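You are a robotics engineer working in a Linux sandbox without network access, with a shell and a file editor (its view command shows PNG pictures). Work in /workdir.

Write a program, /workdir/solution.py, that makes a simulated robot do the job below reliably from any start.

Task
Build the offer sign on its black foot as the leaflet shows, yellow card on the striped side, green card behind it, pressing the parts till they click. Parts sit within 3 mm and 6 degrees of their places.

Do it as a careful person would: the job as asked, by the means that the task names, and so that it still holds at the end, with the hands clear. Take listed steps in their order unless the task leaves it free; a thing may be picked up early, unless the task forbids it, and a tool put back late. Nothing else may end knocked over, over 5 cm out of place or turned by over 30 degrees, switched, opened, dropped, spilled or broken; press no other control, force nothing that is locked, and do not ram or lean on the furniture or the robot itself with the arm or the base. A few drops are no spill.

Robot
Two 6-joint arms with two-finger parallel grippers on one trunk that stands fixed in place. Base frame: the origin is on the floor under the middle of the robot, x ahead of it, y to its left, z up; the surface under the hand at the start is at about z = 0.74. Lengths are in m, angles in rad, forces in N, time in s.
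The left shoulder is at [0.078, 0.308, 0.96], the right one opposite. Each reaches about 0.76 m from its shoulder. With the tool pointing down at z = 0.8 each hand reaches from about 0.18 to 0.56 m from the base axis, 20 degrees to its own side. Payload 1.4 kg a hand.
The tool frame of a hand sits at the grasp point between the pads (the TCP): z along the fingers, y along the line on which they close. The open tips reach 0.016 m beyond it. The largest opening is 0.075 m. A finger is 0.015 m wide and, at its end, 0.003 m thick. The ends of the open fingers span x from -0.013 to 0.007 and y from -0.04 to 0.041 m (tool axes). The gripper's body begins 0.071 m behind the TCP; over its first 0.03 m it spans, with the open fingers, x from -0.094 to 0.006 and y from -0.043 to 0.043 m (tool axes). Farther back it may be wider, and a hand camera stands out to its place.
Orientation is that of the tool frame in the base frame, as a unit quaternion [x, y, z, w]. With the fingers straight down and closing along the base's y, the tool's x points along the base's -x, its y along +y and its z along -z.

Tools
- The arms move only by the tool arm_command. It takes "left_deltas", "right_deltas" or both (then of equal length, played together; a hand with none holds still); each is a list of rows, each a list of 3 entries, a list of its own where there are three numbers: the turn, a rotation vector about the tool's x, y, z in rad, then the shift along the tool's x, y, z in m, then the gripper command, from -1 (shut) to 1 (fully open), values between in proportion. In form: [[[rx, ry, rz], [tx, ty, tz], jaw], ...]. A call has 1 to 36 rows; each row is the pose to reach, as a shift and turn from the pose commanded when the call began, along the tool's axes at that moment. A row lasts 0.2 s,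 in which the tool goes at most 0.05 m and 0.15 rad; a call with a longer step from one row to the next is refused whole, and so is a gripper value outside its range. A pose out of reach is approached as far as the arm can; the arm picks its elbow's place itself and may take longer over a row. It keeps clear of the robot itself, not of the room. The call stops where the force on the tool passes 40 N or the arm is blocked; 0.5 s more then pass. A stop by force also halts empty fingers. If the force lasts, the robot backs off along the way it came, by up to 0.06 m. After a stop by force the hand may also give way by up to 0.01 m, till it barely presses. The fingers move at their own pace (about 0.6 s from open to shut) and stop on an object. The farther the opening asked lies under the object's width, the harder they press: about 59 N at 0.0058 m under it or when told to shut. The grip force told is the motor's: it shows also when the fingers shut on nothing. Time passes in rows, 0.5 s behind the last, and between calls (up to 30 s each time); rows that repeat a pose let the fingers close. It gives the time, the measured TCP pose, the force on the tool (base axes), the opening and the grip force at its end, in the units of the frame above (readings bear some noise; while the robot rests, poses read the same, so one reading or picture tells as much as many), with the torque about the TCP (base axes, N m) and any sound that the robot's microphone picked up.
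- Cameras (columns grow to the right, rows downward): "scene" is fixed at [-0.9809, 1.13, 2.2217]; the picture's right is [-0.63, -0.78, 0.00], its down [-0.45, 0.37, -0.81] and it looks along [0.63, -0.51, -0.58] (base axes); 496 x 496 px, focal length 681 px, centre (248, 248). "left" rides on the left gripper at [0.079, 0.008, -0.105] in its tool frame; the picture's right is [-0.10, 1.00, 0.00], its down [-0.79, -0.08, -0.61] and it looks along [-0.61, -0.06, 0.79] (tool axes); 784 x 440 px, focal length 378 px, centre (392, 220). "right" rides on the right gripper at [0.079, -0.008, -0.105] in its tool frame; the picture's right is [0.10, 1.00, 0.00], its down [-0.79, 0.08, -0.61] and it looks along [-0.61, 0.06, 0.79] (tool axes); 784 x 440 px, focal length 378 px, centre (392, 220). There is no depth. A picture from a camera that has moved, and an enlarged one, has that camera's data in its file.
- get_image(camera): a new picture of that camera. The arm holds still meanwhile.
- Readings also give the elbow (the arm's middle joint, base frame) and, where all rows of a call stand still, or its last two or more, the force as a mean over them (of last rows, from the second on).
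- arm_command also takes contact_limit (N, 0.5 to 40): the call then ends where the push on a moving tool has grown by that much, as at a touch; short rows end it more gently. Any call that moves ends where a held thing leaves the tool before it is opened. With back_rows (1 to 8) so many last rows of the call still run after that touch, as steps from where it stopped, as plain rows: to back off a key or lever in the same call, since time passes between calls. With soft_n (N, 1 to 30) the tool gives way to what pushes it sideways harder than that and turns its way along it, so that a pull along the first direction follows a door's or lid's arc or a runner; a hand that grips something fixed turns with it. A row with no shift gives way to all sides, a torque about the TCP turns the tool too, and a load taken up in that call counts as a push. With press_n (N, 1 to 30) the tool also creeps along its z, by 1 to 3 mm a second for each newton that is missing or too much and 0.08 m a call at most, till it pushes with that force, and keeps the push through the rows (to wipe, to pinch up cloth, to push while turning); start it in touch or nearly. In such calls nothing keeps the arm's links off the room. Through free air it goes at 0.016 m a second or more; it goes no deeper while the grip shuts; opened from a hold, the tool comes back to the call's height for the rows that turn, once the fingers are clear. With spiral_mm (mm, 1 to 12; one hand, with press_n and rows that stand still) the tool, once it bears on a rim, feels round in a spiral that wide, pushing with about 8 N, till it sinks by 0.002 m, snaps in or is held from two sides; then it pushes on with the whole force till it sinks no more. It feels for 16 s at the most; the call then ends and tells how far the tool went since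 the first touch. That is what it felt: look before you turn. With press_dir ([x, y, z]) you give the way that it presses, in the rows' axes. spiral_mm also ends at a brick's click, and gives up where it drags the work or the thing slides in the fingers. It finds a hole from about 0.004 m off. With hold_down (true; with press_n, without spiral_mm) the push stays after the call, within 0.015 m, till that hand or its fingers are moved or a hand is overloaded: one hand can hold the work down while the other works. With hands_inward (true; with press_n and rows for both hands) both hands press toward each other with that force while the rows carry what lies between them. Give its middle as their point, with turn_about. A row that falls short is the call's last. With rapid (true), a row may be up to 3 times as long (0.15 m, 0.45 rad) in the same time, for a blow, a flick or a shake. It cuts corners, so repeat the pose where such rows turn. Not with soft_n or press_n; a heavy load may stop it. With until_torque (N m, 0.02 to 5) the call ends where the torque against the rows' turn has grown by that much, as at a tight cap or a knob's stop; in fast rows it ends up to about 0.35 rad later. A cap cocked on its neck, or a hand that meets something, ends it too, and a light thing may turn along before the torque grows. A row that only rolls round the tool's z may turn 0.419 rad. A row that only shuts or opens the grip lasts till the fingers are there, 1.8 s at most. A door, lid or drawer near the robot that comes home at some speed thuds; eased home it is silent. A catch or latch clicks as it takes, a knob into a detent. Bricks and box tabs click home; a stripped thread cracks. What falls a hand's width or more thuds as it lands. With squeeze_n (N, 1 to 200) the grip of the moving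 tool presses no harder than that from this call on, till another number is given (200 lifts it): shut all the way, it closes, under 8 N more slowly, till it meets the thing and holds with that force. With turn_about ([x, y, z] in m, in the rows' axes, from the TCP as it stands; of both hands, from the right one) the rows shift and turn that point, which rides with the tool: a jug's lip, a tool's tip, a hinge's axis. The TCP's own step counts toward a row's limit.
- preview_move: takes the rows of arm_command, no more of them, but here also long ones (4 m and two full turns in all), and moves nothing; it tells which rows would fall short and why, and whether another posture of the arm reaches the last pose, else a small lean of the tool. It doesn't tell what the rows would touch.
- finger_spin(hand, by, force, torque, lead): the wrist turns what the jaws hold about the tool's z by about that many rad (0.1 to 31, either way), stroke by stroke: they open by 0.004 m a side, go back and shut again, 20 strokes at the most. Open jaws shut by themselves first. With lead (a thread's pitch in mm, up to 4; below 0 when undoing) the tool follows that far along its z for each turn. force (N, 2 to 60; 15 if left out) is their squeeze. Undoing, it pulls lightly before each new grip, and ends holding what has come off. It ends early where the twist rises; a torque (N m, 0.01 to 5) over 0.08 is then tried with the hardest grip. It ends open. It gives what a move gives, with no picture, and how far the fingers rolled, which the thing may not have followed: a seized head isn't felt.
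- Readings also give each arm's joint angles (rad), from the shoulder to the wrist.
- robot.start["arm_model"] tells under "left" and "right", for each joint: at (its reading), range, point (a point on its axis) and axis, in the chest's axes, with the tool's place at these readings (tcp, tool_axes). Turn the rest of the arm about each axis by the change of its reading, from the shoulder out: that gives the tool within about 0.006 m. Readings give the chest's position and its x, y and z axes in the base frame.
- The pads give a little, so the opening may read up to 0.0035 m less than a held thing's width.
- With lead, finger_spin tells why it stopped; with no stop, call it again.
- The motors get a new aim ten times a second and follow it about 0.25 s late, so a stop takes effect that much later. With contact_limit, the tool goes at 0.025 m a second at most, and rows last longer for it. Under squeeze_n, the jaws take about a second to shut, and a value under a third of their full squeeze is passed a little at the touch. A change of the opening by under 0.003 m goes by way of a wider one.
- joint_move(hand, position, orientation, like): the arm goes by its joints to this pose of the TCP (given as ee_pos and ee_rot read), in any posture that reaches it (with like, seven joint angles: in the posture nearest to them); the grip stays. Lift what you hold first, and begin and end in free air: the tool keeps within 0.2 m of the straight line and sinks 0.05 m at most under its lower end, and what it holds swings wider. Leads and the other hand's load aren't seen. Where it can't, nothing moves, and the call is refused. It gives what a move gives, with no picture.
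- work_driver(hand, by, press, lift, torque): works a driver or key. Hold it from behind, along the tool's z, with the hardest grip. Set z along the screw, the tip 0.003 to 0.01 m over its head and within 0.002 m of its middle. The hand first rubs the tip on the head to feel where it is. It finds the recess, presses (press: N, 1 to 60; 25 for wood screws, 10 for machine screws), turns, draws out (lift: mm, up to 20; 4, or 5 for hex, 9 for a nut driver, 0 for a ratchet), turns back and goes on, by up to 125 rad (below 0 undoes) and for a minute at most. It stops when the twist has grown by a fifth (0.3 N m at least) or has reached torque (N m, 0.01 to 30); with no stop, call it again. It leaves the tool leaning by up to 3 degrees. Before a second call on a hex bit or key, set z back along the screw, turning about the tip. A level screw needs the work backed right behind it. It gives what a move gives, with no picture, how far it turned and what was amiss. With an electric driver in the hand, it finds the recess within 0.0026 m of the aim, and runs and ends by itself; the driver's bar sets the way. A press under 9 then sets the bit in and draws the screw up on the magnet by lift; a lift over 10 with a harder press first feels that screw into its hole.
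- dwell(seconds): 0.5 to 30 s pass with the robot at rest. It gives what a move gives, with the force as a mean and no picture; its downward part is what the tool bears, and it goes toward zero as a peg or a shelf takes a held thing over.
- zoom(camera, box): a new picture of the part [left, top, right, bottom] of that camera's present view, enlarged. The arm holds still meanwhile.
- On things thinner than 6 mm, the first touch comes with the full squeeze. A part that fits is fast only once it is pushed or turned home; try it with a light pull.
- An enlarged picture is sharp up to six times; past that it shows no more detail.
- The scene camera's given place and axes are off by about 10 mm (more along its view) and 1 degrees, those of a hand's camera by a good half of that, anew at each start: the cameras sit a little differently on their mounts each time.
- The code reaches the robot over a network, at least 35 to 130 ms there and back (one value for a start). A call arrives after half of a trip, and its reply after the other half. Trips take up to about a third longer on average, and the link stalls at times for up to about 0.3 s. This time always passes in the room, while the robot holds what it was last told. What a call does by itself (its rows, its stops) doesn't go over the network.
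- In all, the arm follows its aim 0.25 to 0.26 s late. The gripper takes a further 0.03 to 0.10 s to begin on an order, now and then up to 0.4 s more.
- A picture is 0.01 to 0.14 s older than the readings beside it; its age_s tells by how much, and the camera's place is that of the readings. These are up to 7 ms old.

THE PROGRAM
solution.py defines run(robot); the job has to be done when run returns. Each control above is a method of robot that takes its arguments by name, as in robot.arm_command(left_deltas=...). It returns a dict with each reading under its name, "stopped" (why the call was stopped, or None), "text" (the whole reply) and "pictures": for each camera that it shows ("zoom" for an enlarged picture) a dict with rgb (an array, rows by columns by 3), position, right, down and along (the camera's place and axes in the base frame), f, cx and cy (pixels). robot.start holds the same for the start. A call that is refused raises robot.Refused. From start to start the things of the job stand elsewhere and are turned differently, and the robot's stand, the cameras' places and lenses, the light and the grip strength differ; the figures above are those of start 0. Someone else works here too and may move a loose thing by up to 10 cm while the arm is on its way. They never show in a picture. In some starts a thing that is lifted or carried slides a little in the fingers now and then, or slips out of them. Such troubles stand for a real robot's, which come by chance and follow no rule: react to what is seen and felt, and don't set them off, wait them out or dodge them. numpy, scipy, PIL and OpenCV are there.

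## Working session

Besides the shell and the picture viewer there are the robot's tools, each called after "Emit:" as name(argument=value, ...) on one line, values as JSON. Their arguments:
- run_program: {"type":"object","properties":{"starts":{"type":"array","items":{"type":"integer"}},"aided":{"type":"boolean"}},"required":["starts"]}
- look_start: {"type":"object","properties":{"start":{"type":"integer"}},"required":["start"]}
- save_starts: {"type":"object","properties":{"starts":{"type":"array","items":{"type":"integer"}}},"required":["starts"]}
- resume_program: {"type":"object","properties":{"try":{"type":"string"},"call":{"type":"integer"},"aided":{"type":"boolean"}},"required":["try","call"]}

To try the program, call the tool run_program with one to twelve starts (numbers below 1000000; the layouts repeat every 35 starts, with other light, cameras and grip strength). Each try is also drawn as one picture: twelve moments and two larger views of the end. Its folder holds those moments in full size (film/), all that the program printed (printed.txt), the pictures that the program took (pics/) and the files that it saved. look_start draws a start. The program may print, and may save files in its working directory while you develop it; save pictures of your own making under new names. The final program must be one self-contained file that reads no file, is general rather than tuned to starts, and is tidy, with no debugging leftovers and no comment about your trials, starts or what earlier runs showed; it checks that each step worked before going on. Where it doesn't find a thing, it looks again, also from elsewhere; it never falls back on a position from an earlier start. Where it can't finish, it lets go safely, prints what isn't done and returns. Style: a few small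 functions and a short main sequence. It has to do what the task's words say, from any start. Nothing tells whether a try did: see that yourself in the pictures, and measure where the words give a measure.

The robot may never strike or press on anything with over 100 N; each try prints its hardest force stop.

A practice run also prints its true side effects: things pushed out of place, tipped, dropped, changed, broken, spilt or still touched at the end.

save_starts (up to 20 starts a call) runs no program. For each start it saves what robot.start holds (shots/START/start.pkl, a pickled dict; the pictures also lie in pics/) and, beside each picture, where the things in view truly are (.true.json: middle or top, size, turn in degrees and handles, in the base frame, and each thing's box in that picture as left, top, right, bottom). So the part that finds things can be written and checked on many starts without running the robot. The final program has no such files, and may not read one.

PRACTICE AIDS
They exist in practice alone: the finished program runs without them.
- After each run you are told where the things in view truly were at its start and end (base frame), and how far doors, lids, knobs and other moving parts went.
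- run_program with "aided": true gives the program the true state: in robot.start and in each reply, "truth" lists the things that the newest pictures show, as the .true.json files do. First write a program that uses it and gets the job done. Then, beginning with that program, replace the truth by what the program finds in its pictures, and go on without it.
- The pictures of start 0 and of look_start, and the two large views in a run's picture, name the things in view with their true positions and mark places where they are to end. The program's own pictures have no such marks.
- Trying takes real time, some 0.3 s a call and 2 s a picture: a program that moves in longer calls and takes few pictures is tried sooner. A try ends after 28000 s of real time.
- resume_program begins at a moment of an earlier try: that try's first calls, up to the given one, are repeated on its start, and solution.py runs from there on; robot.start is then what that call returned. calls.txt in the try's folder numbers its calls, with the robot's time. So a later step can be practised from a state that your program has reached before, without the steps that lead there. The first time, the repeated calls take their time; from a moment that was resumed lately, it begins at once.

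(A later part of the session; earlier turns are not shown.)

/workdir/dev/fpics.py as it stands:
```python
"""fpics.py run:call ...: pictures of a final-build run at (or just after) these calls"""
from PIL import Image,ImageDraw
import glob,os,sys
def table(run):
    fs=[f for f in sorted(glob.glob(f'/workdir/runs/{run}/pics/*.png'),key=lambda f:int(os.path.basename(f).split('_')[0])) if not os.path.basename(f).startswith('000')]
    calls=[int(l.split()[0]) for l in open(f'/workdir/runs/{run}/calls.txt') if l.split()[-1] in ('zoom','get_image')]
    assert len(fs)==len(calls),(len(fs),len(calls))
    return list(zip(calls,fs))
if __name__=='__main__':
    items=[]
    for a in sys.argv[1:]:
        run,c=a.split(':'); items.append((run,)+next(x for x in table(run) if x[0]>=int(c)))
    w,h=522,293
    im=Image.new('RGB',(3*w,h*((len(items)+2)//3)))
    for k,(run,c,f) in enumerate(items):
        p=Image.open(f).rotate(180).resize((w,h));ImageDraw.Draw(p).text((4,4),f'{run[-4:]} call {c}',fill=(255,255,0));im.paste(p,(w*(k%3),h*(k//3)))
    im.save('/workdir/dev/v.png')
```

View /workdir/dev/v.png

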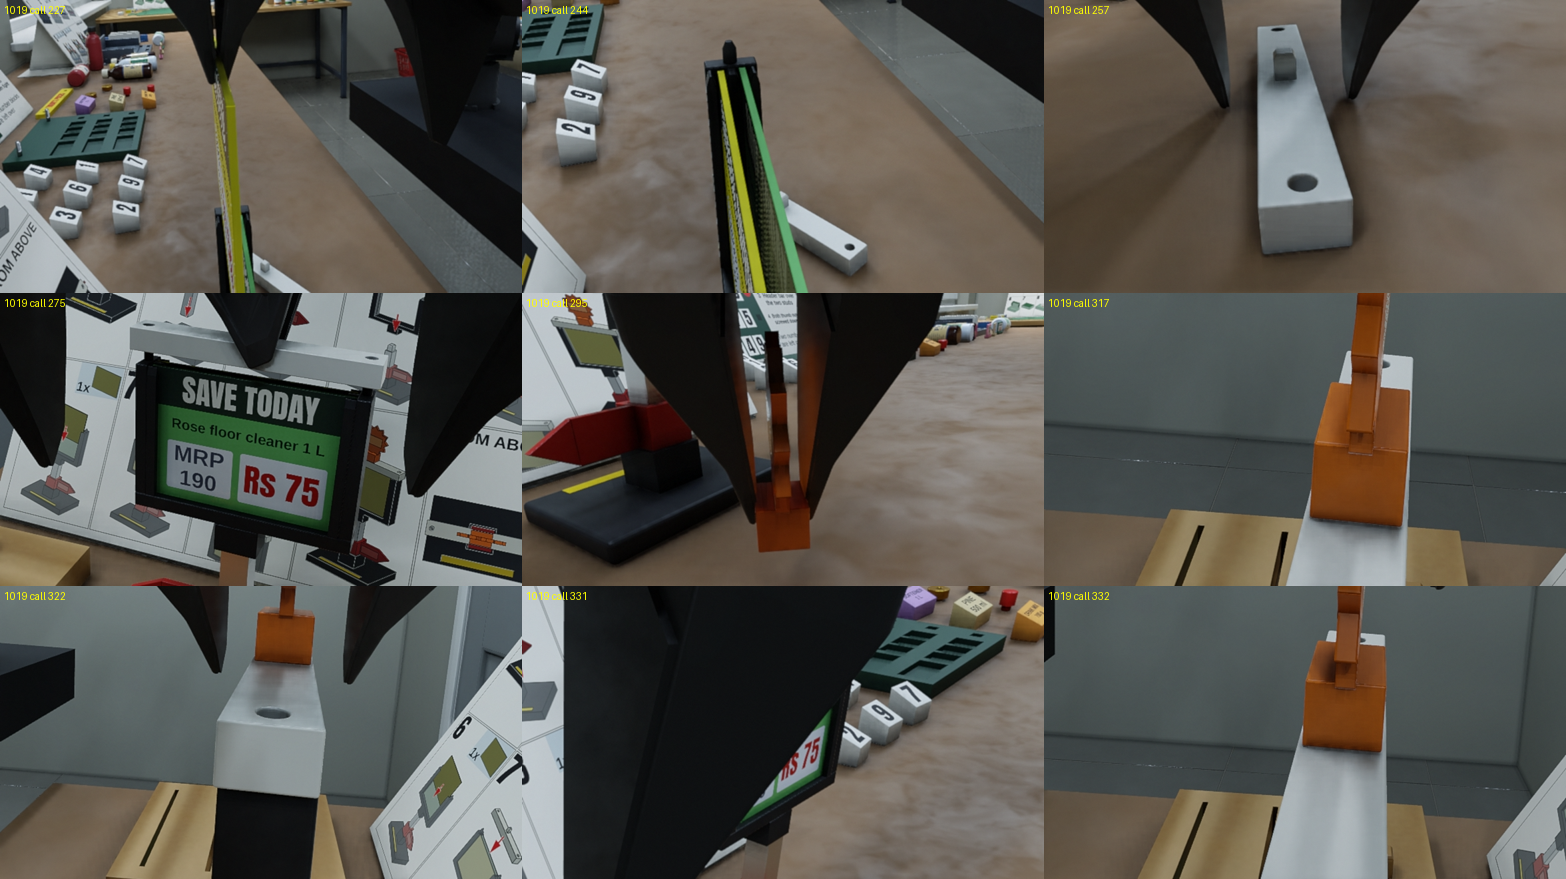

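Emit:
run_program(starts=[1027,1028,1029,1030,1031,1032,1033,1034])

```text
start 1027: the program ran to its end; ended at 526 s after 303 calls; force stops 0; side effects: none; picture: runs/064_start1027/film.png
truly, at the start (base frame, m): sign foot middle [0.478, -0.172, 0.757], turned 83.0 degrees; pointer arrow middle [0.469, -0.06, 0.751], turned -166.0 degrees; green offer card middle [0.428, 0.054, 0.782], turned -91.0 degrees; yellow offer card middle [0.473, 0.053, 0.782], turned -91.0 degrees; sign stem middle [0.398, -0.117, 0.784], turned -128.0 degrees; card frame middle [0.536, 0.052, 0.817], turned -91.0 degrees; top rail middle [0.299, -0.143, 0.75], turned 142.0 degrees; sale star middle [0.392, -0.288, 0.771], turned -81.0 degrees; number two block middle [0.51, -0.444, 0.756], turned -85.0 degrees; number nine block middle [0.51, -0.507, 0.756], turned -94.0 degrees; number three block middle [0.582, -0.444, 0.756], turned -91.0 degrees; number six block middle [0.582, -0.507, 0.756], turned -94.0 degrees; number seven block middle [0.51, -0.57, 0.756], turned -99.0 degrees; number eight block middle [0.654, -0.444, 0.756], turned -91.0 degrees; number one block middle [0.582, -0.57, 0.756], turned -83.0 degrees; offer sign leaflet middle [0.721, -0.138, 0.873], turned -81.0 degrees
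truly, at the end (base frame, m): sign foot middle [0.478, -0.172, 0.757], turned 83.0 degrees; pointer arrow middle [0.481, -0.146, 0.785], turned 82.0 degrees; green offer card middle [0.474, -0.171, 0.892], turned -97.0 degrees; sign stem middle [0.478, -0.172, 0.8], turned 173.0 degrees; card frame middle [0.478, -0.172, 0.884], turned -97.0 degrees; top rail middle [0.478, -0.172, 0.94], turned 83.0 degrees; sale star middle [0.478, -0.172, 0.973], turned -97.0 degrees; number two block middle [0.51, -0.444, 0.756], turned -85.0 degrees; number nine block middle [0.51, -0.507, 0.756], turned -94.0 degrees; number seven block middle [0.51, -0.57, 0.756], turned -99.0 degrees; number three block middle [0.582, -0.444, 0.756], turned -91.0 degrees; number six block middle [0.582, -0.507, 0.756], turned -94.0 degrees
The sign is built.

start 1028: the program ran to its end; ended at 495 s after 306 calls; force stops 0; side effects: none; picture: runs/064_start1028/film.png
truly, at the start (base frame, m): sign foot middle [0.366, -0.158, 0.757], turned -166.0 degrees; pointer arrow middle [0.255, 0.003, 0.751], turned 14.0 degrees; green offer card middle [0.42, -0.009, 0.782], turned -93.0 degrees; yellow offer card middle [0.465, -0.011, 0.782], turned -93.0 degrees; sign stem middle [0.341, -0.265, 0.784], turned -109.0 degrees; card frame middle [0.529, -0.015, 0.817], turned -93.0 degrees; top rail middle [0.48, -0.301, 0.75], turned 161.0 degrees; sale star middle [0.235, -0.207, 0.771], turned -113.0 degrees; number two block middle [0.51, -0.494, 0.756], turned -85.0 degrees; number nine block middle [0.51, -0.557, 0.756], turned -94.0 degrees; number three block middle [0.582, -0.494, 0.756], turned -91.0 degrees; number seven block middle [0.51, -0.62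, 0.756], turned -99.0 degrees; number six block middle [0.582, -0.557, 0.756], turned -94.0 degrees; number eight block middle [0.654, -0.494, 0.756], turned -91.0 degrees; number one block middle [0.582, -0.62, 0.756], turned -83.0 degrees
truly, at the end (base frame, m): sign foot middle [0.32, -0.107, 0.757], turned 134.0 degrees; pointer arrow middle [0.301, -0.088, 0.785], turned 135.0 degrees; green offer card middle [0.318, -0.11, 0.892], turned -45.0 degrees; yellow offer card middle [0.323, -0.104, 0.892], turned -46.0 degrees; sign stem middle [0.32, -0.107, 0.8], turned -45.0 degrees; card frame middle [0.32, -0.107, 0.884], turned 135.0 degrees; top rail middle [0.32, -0.107, 0.94], turned 135.0 degrees; sale star middle [0.32, -0.107, 0.973], turned -45.0 degrees; number two block middle [0.51, -0.494, 0.756], turned -85.0 degrees; number nine block middle [0.51, -0.557, 0.756], turned -94.0 degrees; number seven block middle [0.51, -0.62, 0.756], turned -99.0 degrees; number three block middle [0.582, -0.494, 0.756], turned -91.0 degrees; number six block middle [0.582, -0.557, 0.756], turned -94.0 degrees
The sign is built.

start 1029: the program ran to its end; ended at 517 s after 321 calls; force stops 0; side effects: none; picture: runs/064_start1029/film.png
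truly, at the start (base frame, m): sign foot middle [0.515, -0.094, 0.757], turned -99.0 degrees; pointer arrow middle [0.312, -0.044, 0.751], turned 119.0 degrees; green offer card middle [0.447, 0.082, 0.782], turned -96.0 degrees; yellow offer card middle [0.491, 0.078, 0.782], turned -96.0 degrees; sign stem middle [0.405, -0.155, 0.784], turned -79.0 degrees; card frame middle [0.555, 0.071, 0.817], turned -96.0 degrees; top rail middle [0.371, -0.239, 0.75], turned -127.0 degrees; sale star middle [0.6, -0.096, 0.771], turned 73.0 degrees; number two block middle [0.56, -0.394, 0.756], turned -85.0 degrees; number nine block middle [0.56, -0.457, 0.756], turned -94.0 degrees; number three block middle [0.632, -0.394, 0.756], turned -91.0 degrees; parts block middle [0.505, 0.076, 0.758], turned -96.0 degrees; number seven block middle [0.56, -0.52, 0.756], turned -99.0 degrees; number six block middle [0.632, -0.457, 0.756], turned -94.0 degrees
truly, at the end (base frame, m): sign foot middle [0.442, -0.064, 0.757], turned 180.0 degrees; pointer arrow middle [0.416, -0.064, 0.785], turned 179.0 degrees; green offer card middle [0.443, -0.068, 0.892], turned 179.0 degrees; yellow offer card middle [0.442, -0.059, 0.892], turned 0.0 degrees; sign stem middle [0.442, -0.064, 0.8], turned -90.0 degrees; card frame middle [0.442, -0.064, 0.884], turned 180.0 degrees; top rail middle [0.442, -0.064, 0.94], turned 180.0 degrees; sale star middle [0.442, -0.064, 0.973], turned -1.0 degrees; number nine block middle [0.56, -0.457, 0.756], turned -94.0 degrees; number two block middle [0.56, -0.394, 0.756], turned -85.0 degrees; number seven block middle [0.56, -0.52, 0.756], turned -99.0 degrees
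The sign is built.

start 1030: the program ran to its end; ended at 551 s after 304 calls; force stops 0; side effects: none; picture: runs/064_start1030/film.png
truly, at the start (base frame, m): sign foot middle [0.461, 0.058, 0.757], turned 25.0 degrees; pointer arrow middle [0.305, 0.054, 0.751], turned -75.0 degrees; green offer card middle [0.36, 0.224, 0.782], turned -92.0 degrees; yellow offer card middle [0.405, 0.223, 0.782], turned -92.0 degrees; sign stem middle [0.377, -0.042, 0.784], turned -117.0 degrees; card frame middle [0.469, 0.221, 0.817], turned -92.0 degrees; top rail middle [0.343, -0.151, 0.75], turned 120.0 degrees; sale star middle [0.517, -0.087, 0.771], turned -79.0 degrees; parts block middle [0.419, 0.222, 0.758], turned -92.0 degrees; number two block middle [0.56, -0.294, 0.756], turned -85.0 degrees; number nine block middle [0.56, -0.357, 0.756], turned -94.0 degrees; number three block middle [0.632, -0.294, 0.756], turned -91.0 degrees
truly, at the end (base frame, m): sign foot middle [0.475, -0.004, 0.757], turned 25.0 degrees; pointer arrow middle [0.499, 0.007, 0.785], turned 25.0 degrees; green offer card middle [0.474, -0.001, 0.892], turned -155.0 degrees; yellow offer card middle [0.477, -0.008, 0.892], turned -155.0 degrees; sign stem middle [0.475, -0.004, 0.8], turned -155.0 degrees; card frame middle [0.475, -0.004, 0.884], turned -155.0 degrees; top rail middle [0.475, -0.004, 0.94], turned -155.0 degrees; sale star middle [0.475, -0.004, 0.973], turned -156.0 degrees; parts block middle [0.418, 0.222, 0.758], turned -91.0 degrees; number seven block middle [0.56, -0.42, 0.756], turned -99.0 degrees; number nine block middle [0.56, -0.357, 0.756], turned -94.0 degrees; number two block middle [0.56, -0.294, 0.756], turned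 -85.0 degrees
The sign is built.

start 1031: the program ran to its end; ended at 645 s after 366 calls; force stops 0; side effects: none; picture: runs/064_start1031/film.png
truly, at the start (base frame, m): sign foot middle [0.444, 0.041, 0.757], turned 124.0 degrees; pointer arrow middle [0.281, 0.196, 0.751], turned -11.0 degrees; green offer card middle [0.378, 0.211, 0.782], turned -84.0 degrees; yellow offer card middle [0.423, 0.216, 0.782], turned -84.0 degrees; sign stem middle [0.385, -0.081, 0.784], turned -121.0 degrees; card frame middle [0.486, 0.223, 0.817], turned -84.0 degrees; top rail middle [0.294, -0.027, 0.75], turned 72.0 degrees; sale star middle [0.443, -0.088, 0.771], turned 90.0 degrees; parts block middle [0.436, 0.218, 0.758], turned -84.0 degrees; number two block middle [0.51, -0.294, 0.756], turned -85.0 degrees; number nine block middle [0.51, -0.357, 0.756], turned -94.0 degrees; offer sign leaflet middle [0.704, 0.008, 0.873], turned -101.0 degrees
truly, at the end (base frame, m): sign foot middle [0.386, 0.016, 0.757], turned 75.0 degrees; pointer arrow middle [0.393, 0.042, 0.785], turned 75.0 degrees; green offer card middle [0.382, 0.017, 0.892], turned -105.0 degrees; yellow offer card middle [0.39, 0.014, 0.892], turned -105.0 degrees; sign stem middle [0.386, 0.016, 0.8], turned -105.0 degrees; card frame middle [0.386, 0.016, 0.884], turned -105.0 degrees; top rail middle [0.386, 0.016, 0.94], turned 75.0 degrees; sale star middle [0.386, 0.016, 0.973], turned 75.0 degrees; number seven block middle [0.51, -0.42, 0.756], turned -99.0 degrees; number nine block middle [0.51, -0.357, 0.756], turned -94.0 degrees; parts block middle [0.436, 0.218, 0.758], turned -84.0 degrees; number two block middle [0.51, -0.294, 0.756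], turned -85.0 degrees; number one block middle [0.582, -0.42, 0.756], turned -83.0 degrees; number six block middle [0.582, -0.357, 0.756], turned -94.0 degrees
The sign is built.

start 1032: the program ran to its end; ended at 515 s after 314 calls; force stops 0; side effects: none; picture: runs/064_start1032/film.png
truly, at the start (base frame, m): sign foot middle [0.512, -0.107, 0.757], turned -101.0 degrees; pointer arrow middle [0.292, 0.124, 0.751], turned 4.0 degrees; green offer card middle [0.413, 0.057, 0.782], turned -78.0 degrees; yellow offer card middle [0.457, 0.066, 0.782], turned -78.0 degrees; sign stem middle [0.375, -0.143, 0.784], turned -106.0 degrees; card frame middle [0.519, 0.079, 0.817], turned -78.0 degrees; top rail middle [0.408, -0.208, 0.75], turned -175.0 degrees; sale star middle [0.604, -0.173, 0.771], turned 88.0 degrees; parts block middle [0.47, 0.069, 0.758], turned -78.0 degrees
truly, at the end (base frame, m): sign foot middle [0.33, -0.044, 0.757], turned -60.0 degrees; pointer arrow middle [0.343, -0.068, 0.785], turned -60.0 degrees; green offer card middle [0.334, -0.042, 0.892], turned -60.0 degrees; yellow offer card middle [0.326, -0.046, 0.892], turned -60.0 degrees; sign stem middle [0.33, -0.044, 0.8], turned -60.0 degrees; card frame middle [0.33, -0.044, 0.884], turned -60.0 degrees; top rail middle [0.33, -0.044, 0.94], turned -60.0 degrees; sale star middle [0.33, -0.044, 0.973], turned 120.0 degrees; number two block middle [0.56, -0.444, 0.756], turned -85.0 degrees; number nine block middle [0.56, -0.507, 0.756], turned -94.0 degrees; number seven block middle [0.56, -0.57, 0.756], turned -99.0 degrees
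The sign is built.

start 1033: the program ran to its end; ended at 514 s after 298 calls; force stops 0; side effects: none; picture: runs/064_start1033/film.png
truly, at the start (base frame, m): sign foot middle [0.581, -0.145, 0.757], turned -98.0 degrees; pointer arrow middle [0.404, -0.011, 0.751], turned -129.0 degrees; green offer card middle [0.487, 0.063, 0.782], turned -89.0 degrees; yellow offer card middle [0.532, 0.064, 0.782], turned -89.0 degrees; sign stem middle [0.465, -0.186, 0.784], turned -79.0 degrees; card frame middle [0.596, 0.065, 0.817], turned -89.0 degrees; top rail middle [0.425, -0.13, 0.75], turned -174.0 degrees; sale star middle [0.405, -0.278, 0.771], turned -45.0 degrees; number two block middle [0.61, -0.444, 0.756], turned -85.0 degrees
truly, at the end (base frame, m): sign foot middle [0.35, 0.075, 0.757], turned -105.0 degrees; pointer arrow middle [0.343, 0.049, 0.785], turned -105.0 degrees; yellow offer card middle [0.346, 0.077, 0.892], turned -105.0 degrees; sign stem middle [0.35, 0.075, 0.8], turned -15.0 degrees; card frame middle [0.35, 0.075, 0.884], turned -105.0 degrees; top rail middle [0.35, 0.075, 0.94], turned -105.0 degrees; sale star middle [0.35, 0.075, 0.973], turned 74.0 degrees
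The sign is built.

start 1034: the program ran to its end; ended at 563 s after 306 calls; force stops 0; side effects: none; picture: runs/064_start1034/film.png
truly, at the start (base frame, m): sign foot middle [0.534, -0.089, 0.757], turned -19.0 degrees; pointer arrow middle [0.322, -0.055, 0.751], turned -168.0 degrees; green offer card middle [0.415, 0.093, 0.782], turned -85.0 degrees; yellow offer card middle [0.46, 0.096, 0.782], turned -85.0 degrees; sign stem middle [0.433, -0.058, 0.784], turned -69.0 degrees; card frame middle [0.523, 0.101, 0.817], turned -85.0 degrees; top rail middle [0.359, -0.253, 0.75], turned -115.0 degrees; sale star middle [0.388, -0.129, 0.771], turned 31.0 degrees; number two block middle [0.56, -0.394, 0.756], turned -85.0 degrees; parts block middle [0.474, 0.097, 0.758], turned -85.0 degrees; number nine block middle [0.56, -0.457, 0.756], turned -94.0 degrees; number three block middle [0.632, -0.394, 0.756], turned -91.0 degrees; number six block middle [0.632, -0.457, 0.756], turned -94.0 degrees
truly, at the end (base frame, m): sign foot middle [0.312, 0.066, 0.757], turned 89.0 degrees; pointer arrow middle [0.312, 0.092, 0.785], turned 89.0 degrees; green offer card middle [0.307, 0.066, 0.892], turned -91.0 degrees; yellow offer card middle [0.316, 0.066, 0.892], turned -90.0 degrees; sign stem middle [0.312, 0.066, 0.8], turned -1.0 degrees; card frame middle [0.312, 0.066, 0.884], turned -91.0 degrees; top rail middle [0.312, 0.066, 0.94], turned -91.0 degrees; sale star middle [0.312, 0.066, 0.973], turned 89.0 degrees; number nine block middle [0.56, -0.457, 0.756], turned -94.0 degrees; number two block middle [0.56, -0.394, 0.756], turned -85.0 degrees; number seven block middle [0.56, -0.52, 0.756], turned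 -99.0 degrees
The sign is built.
```

```bash
cd /workdir; for d in runs/064_*; do echo $d; grep -n joint_move $d/calls.txt; cat $d/printed.txt; done; tail -3 runs/064_start1027/calls.txt runs/064_start1033/calls.txt; python3 dev/fpics.py 064_start1027:200 064_start1027:215 064_start1027:225 064_start1027:245 064_start1027:285 064_start1027:297 064_start1033:195 064_start1033:210 064_start1033:220 064_start1033:240 064_start1033:280 064_start1033:292
```

```text
runs/064_start1027
The sign is built.
runs/064_start1028
The sign is built.
runs/064_start1029
The sign is built.
runs/064_start1030
The sign is built.
runs/064_start1031
The sign is built.
runs/064_start1032
The sign is built.
runs/064_start1033
The sign is built.
runs/064_start1034
The sign is built.tail: option used in invalid context -- 3
```

View /workdir/dev/v.png

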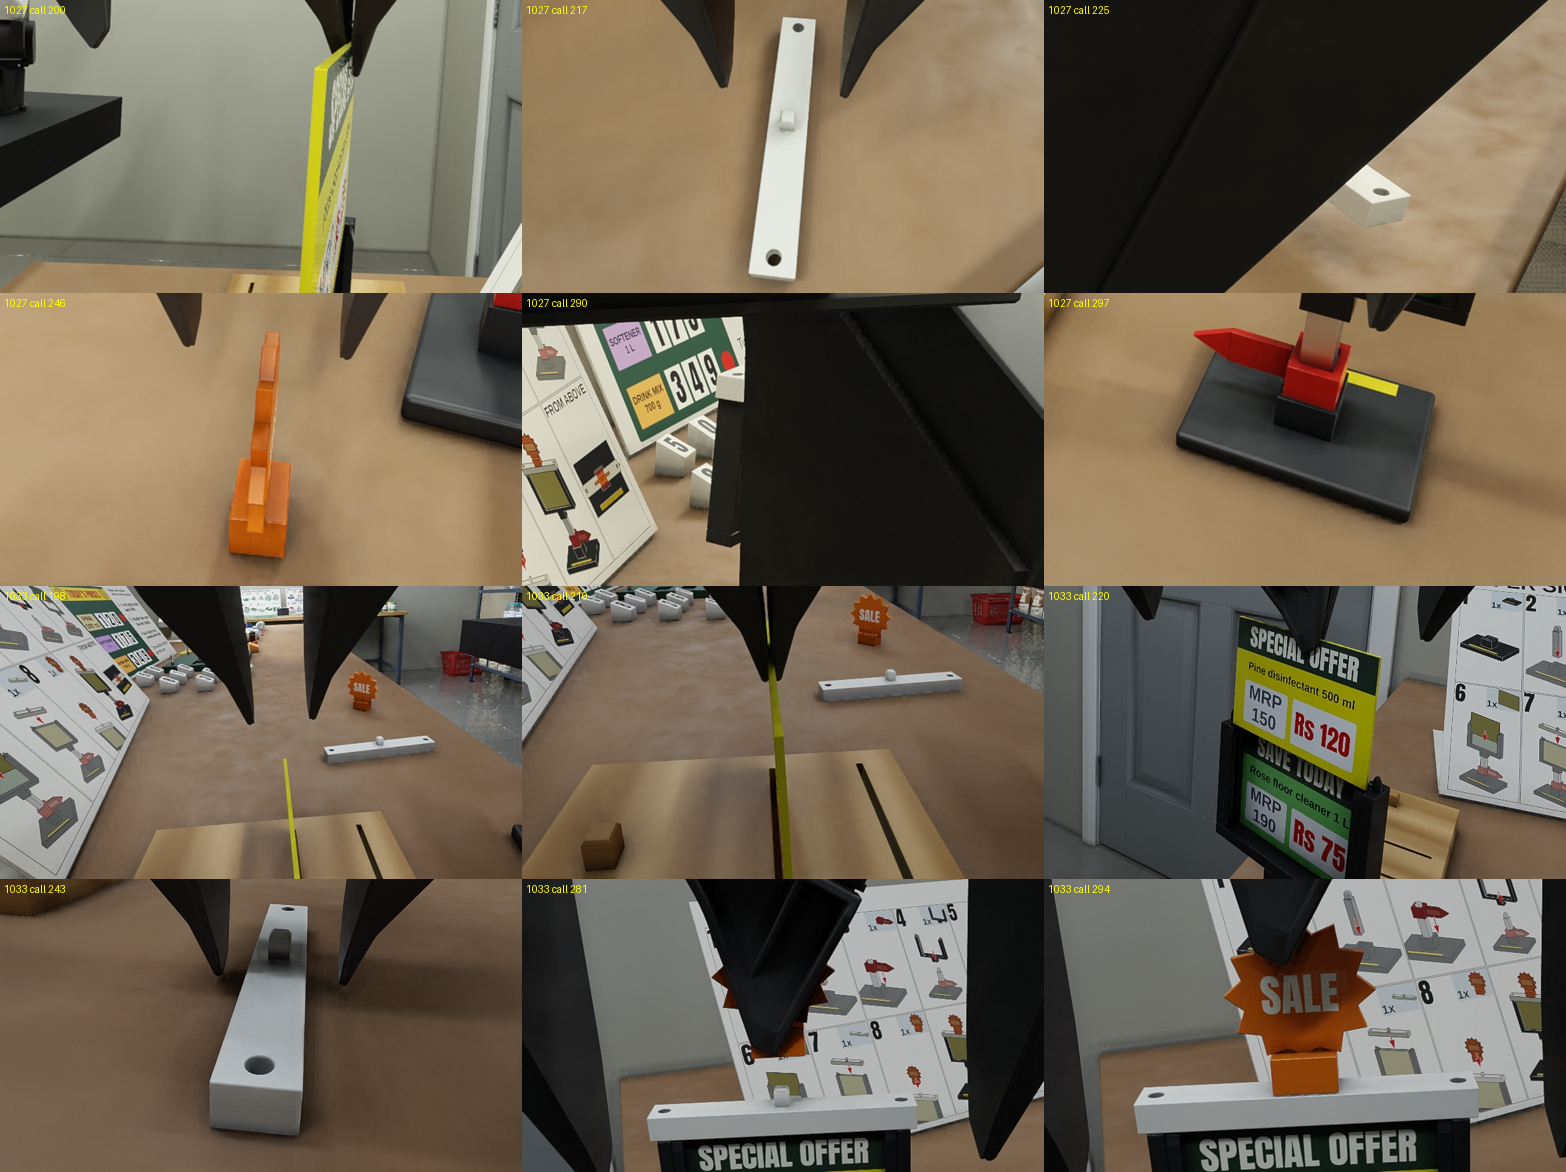

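```bash
cd /workdir; python3 - <<'E'
import sys; sys.path.insert(0,'dev')
import fpics
for r,a,b in (('064_start1027',195,240),('064_start1033',215,262)):
    print(r,[(c,f.split('/')[-1]) for c,f in fpics.table(r) if a<=c<=b])
E
```

```text
064_start1027 [(195, '225_zoom.png'), (196, '226_zoom.png'), (199, '229_zoom.png'), (200, '230_zoom.png'), (212, '243_zoom.png'), (213, '244_zoom.png'), (217, '249_zoom.png'), (219, '251_zoom.png'), (222, '254_zoom.png'), (225, '257_zoom.png'), (226, '258_zoom.png'), (229, '262_zoom.png'), (230, '263_zoom.png'), (233, '266_zoom.png'), (234, '267_zoom.png')]
064_start1033 [(215, '246_zoom.png'), (219, '250_zoom.png'), (220, '251_zoom.png'), (232, '264_zoom.png'), (233, '265_zoom.png'), (237, '270_zoom.png'), (239, '272_zoom.png'), (243, '276_zoom.png'), (246, '279_zoom.png'), (247, '280_zoom.png'), (251, '285_zoom.png'), (252, '286_zoom.png'), (255, '289_zoom.png'), (256, '290_zoom.png')]
```

```bash
cd /workdir; python3 dev/fpics.py 064_start1027:212 064_start1027:213 064_start1027:234 064_start1033:232 064_start1033:233 064_start1033:256
```

```text
(no output)
```

View /workdir/dev/v.png

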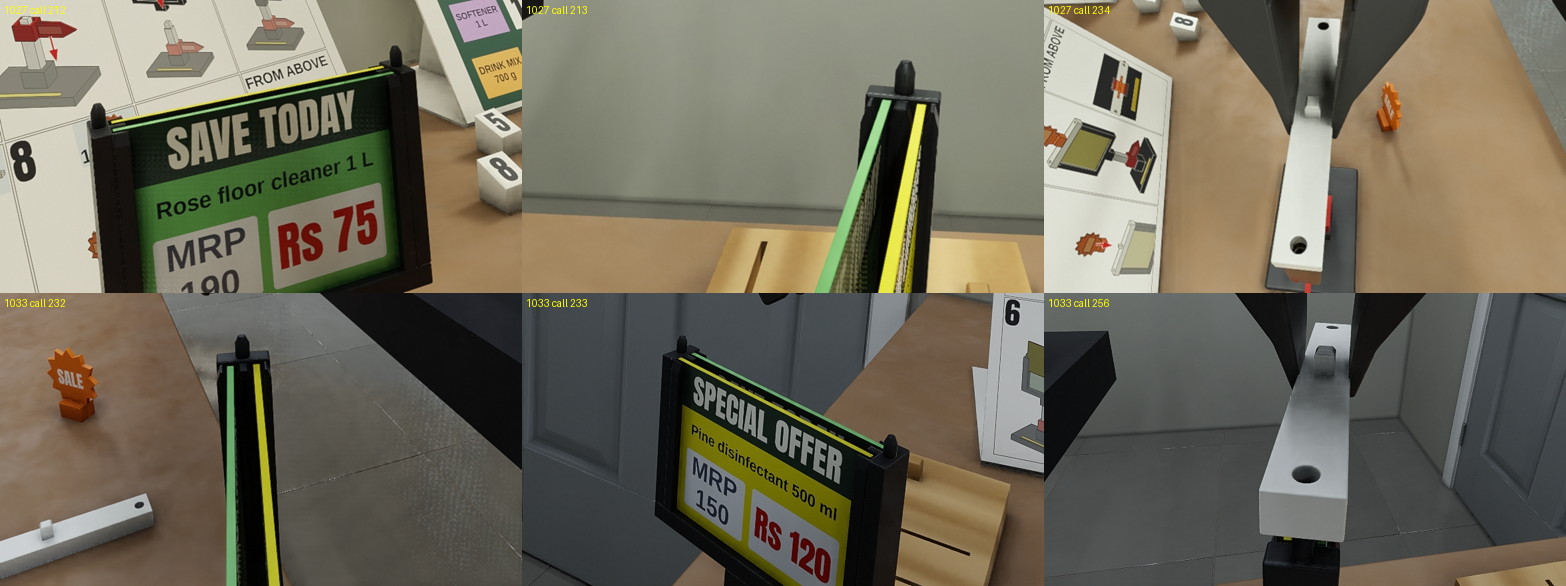

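```bash
cd /workdir; python3 - <<'E'
import sys; sys.path.insert(0,'dev')
import fpics
from PIL import Image,ImageDraw
t=fpics.table('064_start1031'); print(len(t))
w,h=196,110; n=10
im=Image.new('RGB',(n*w,h*((len(t)+n-1)//n)))
for k,(c,f) in enumerate(t):
    p=Image.open(f).rotate(180).resize((w,h));ImageDraw.Draw(p).text((2,2),str(c),fill=(255,255,0));im.paste(p,(w*(k%n),h*(k//n)))
im.save('dev/v.png'); print(im.size)
E
```

```text
131
(1960, 1540)
```

View /workdir/dev/v.png

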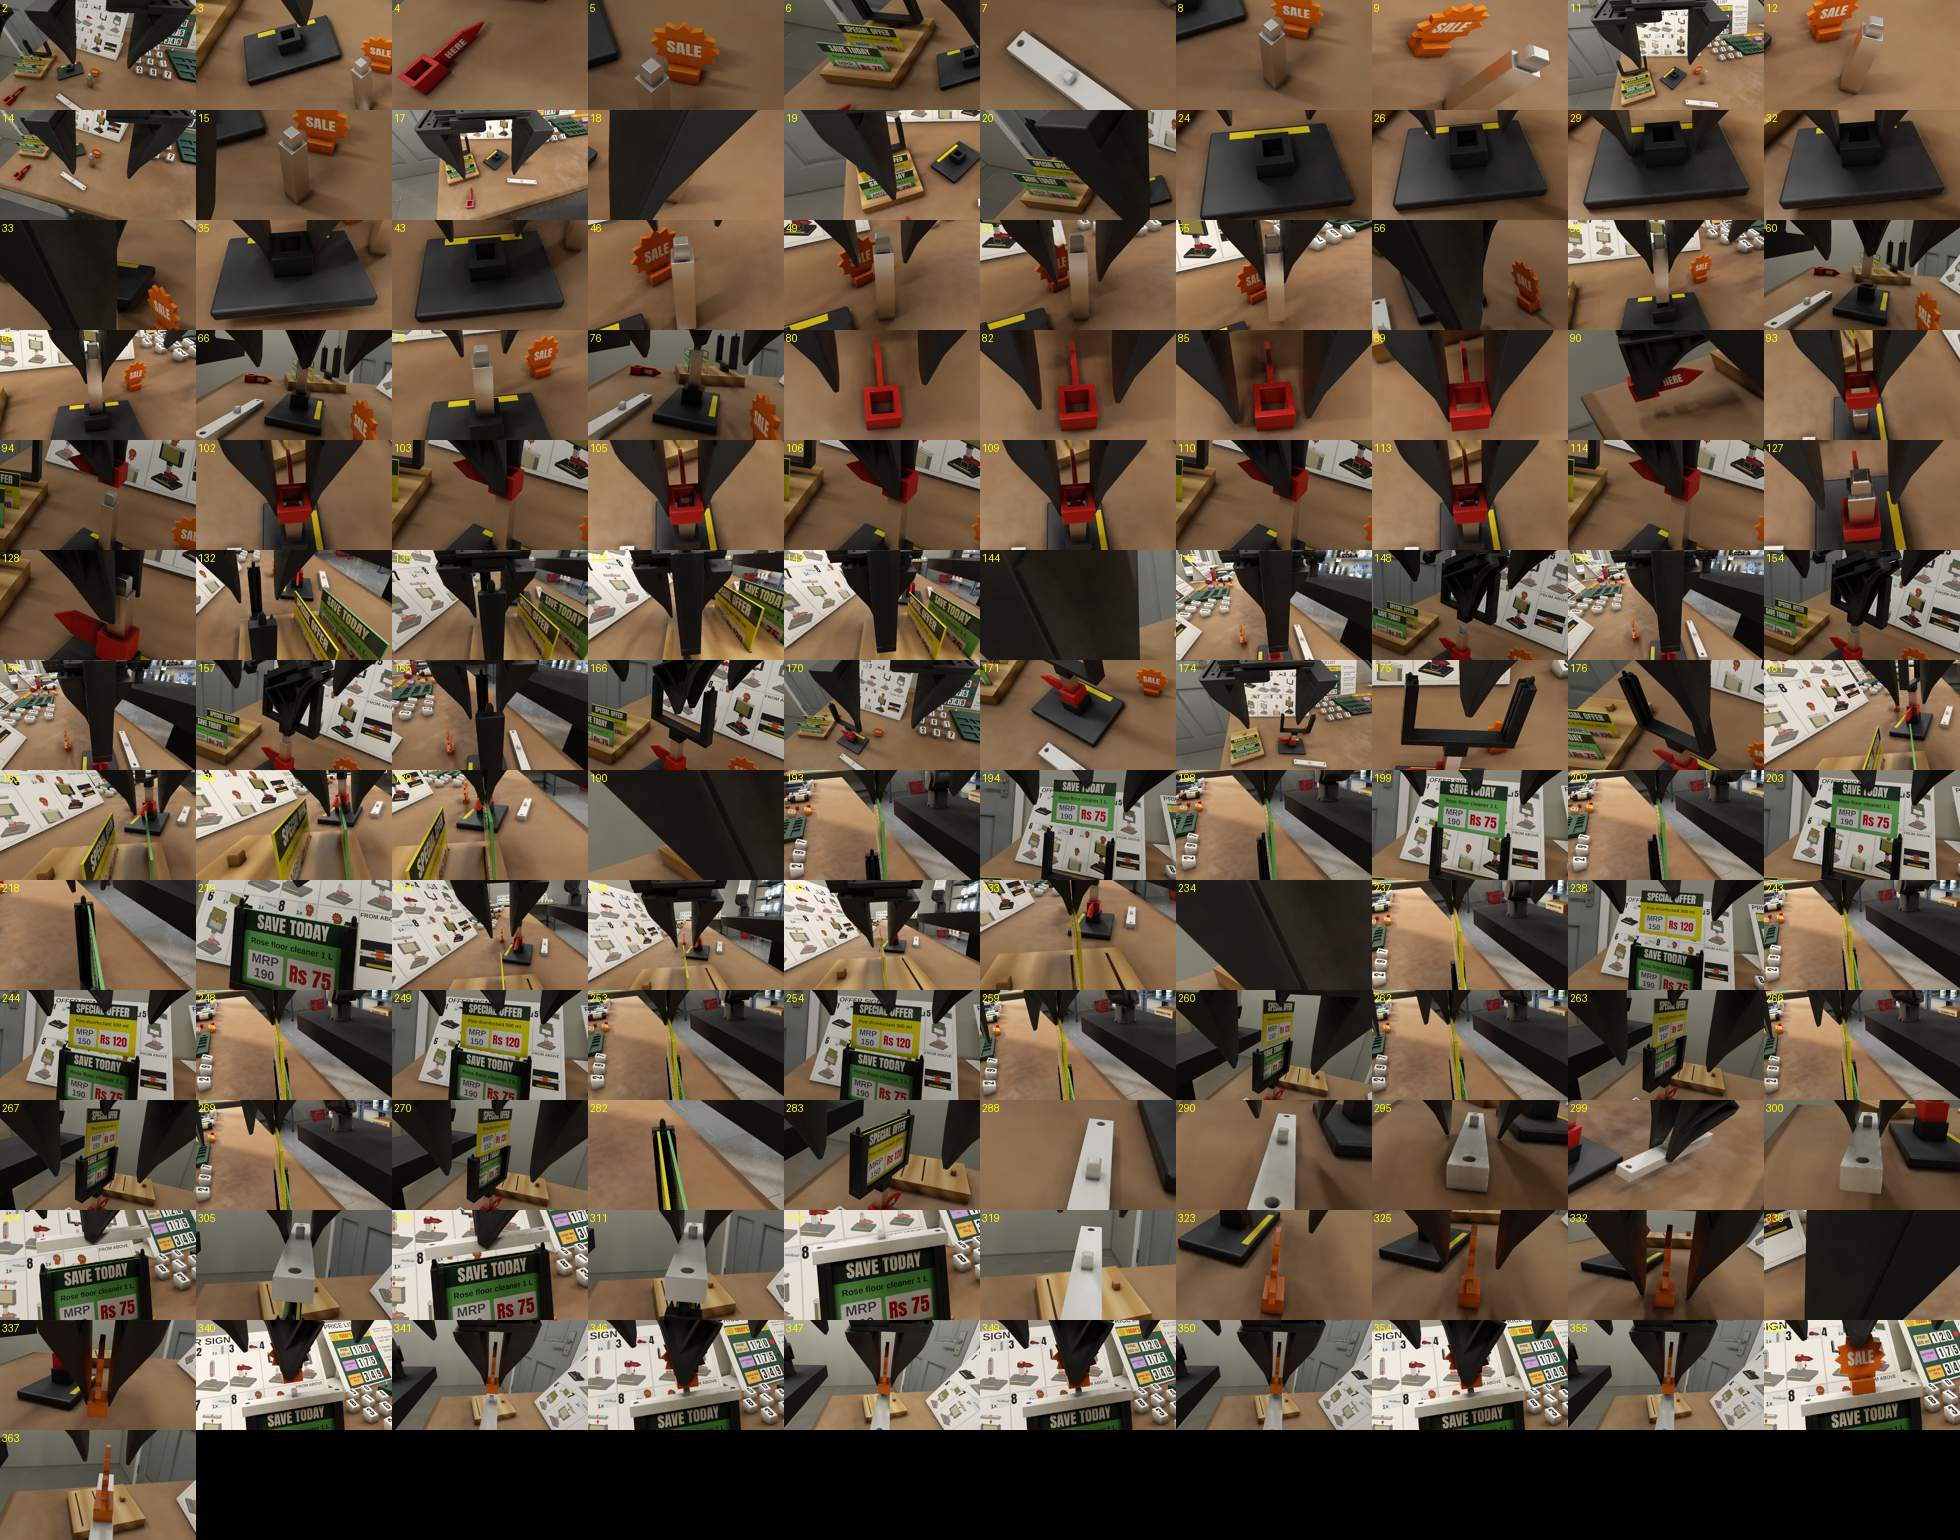

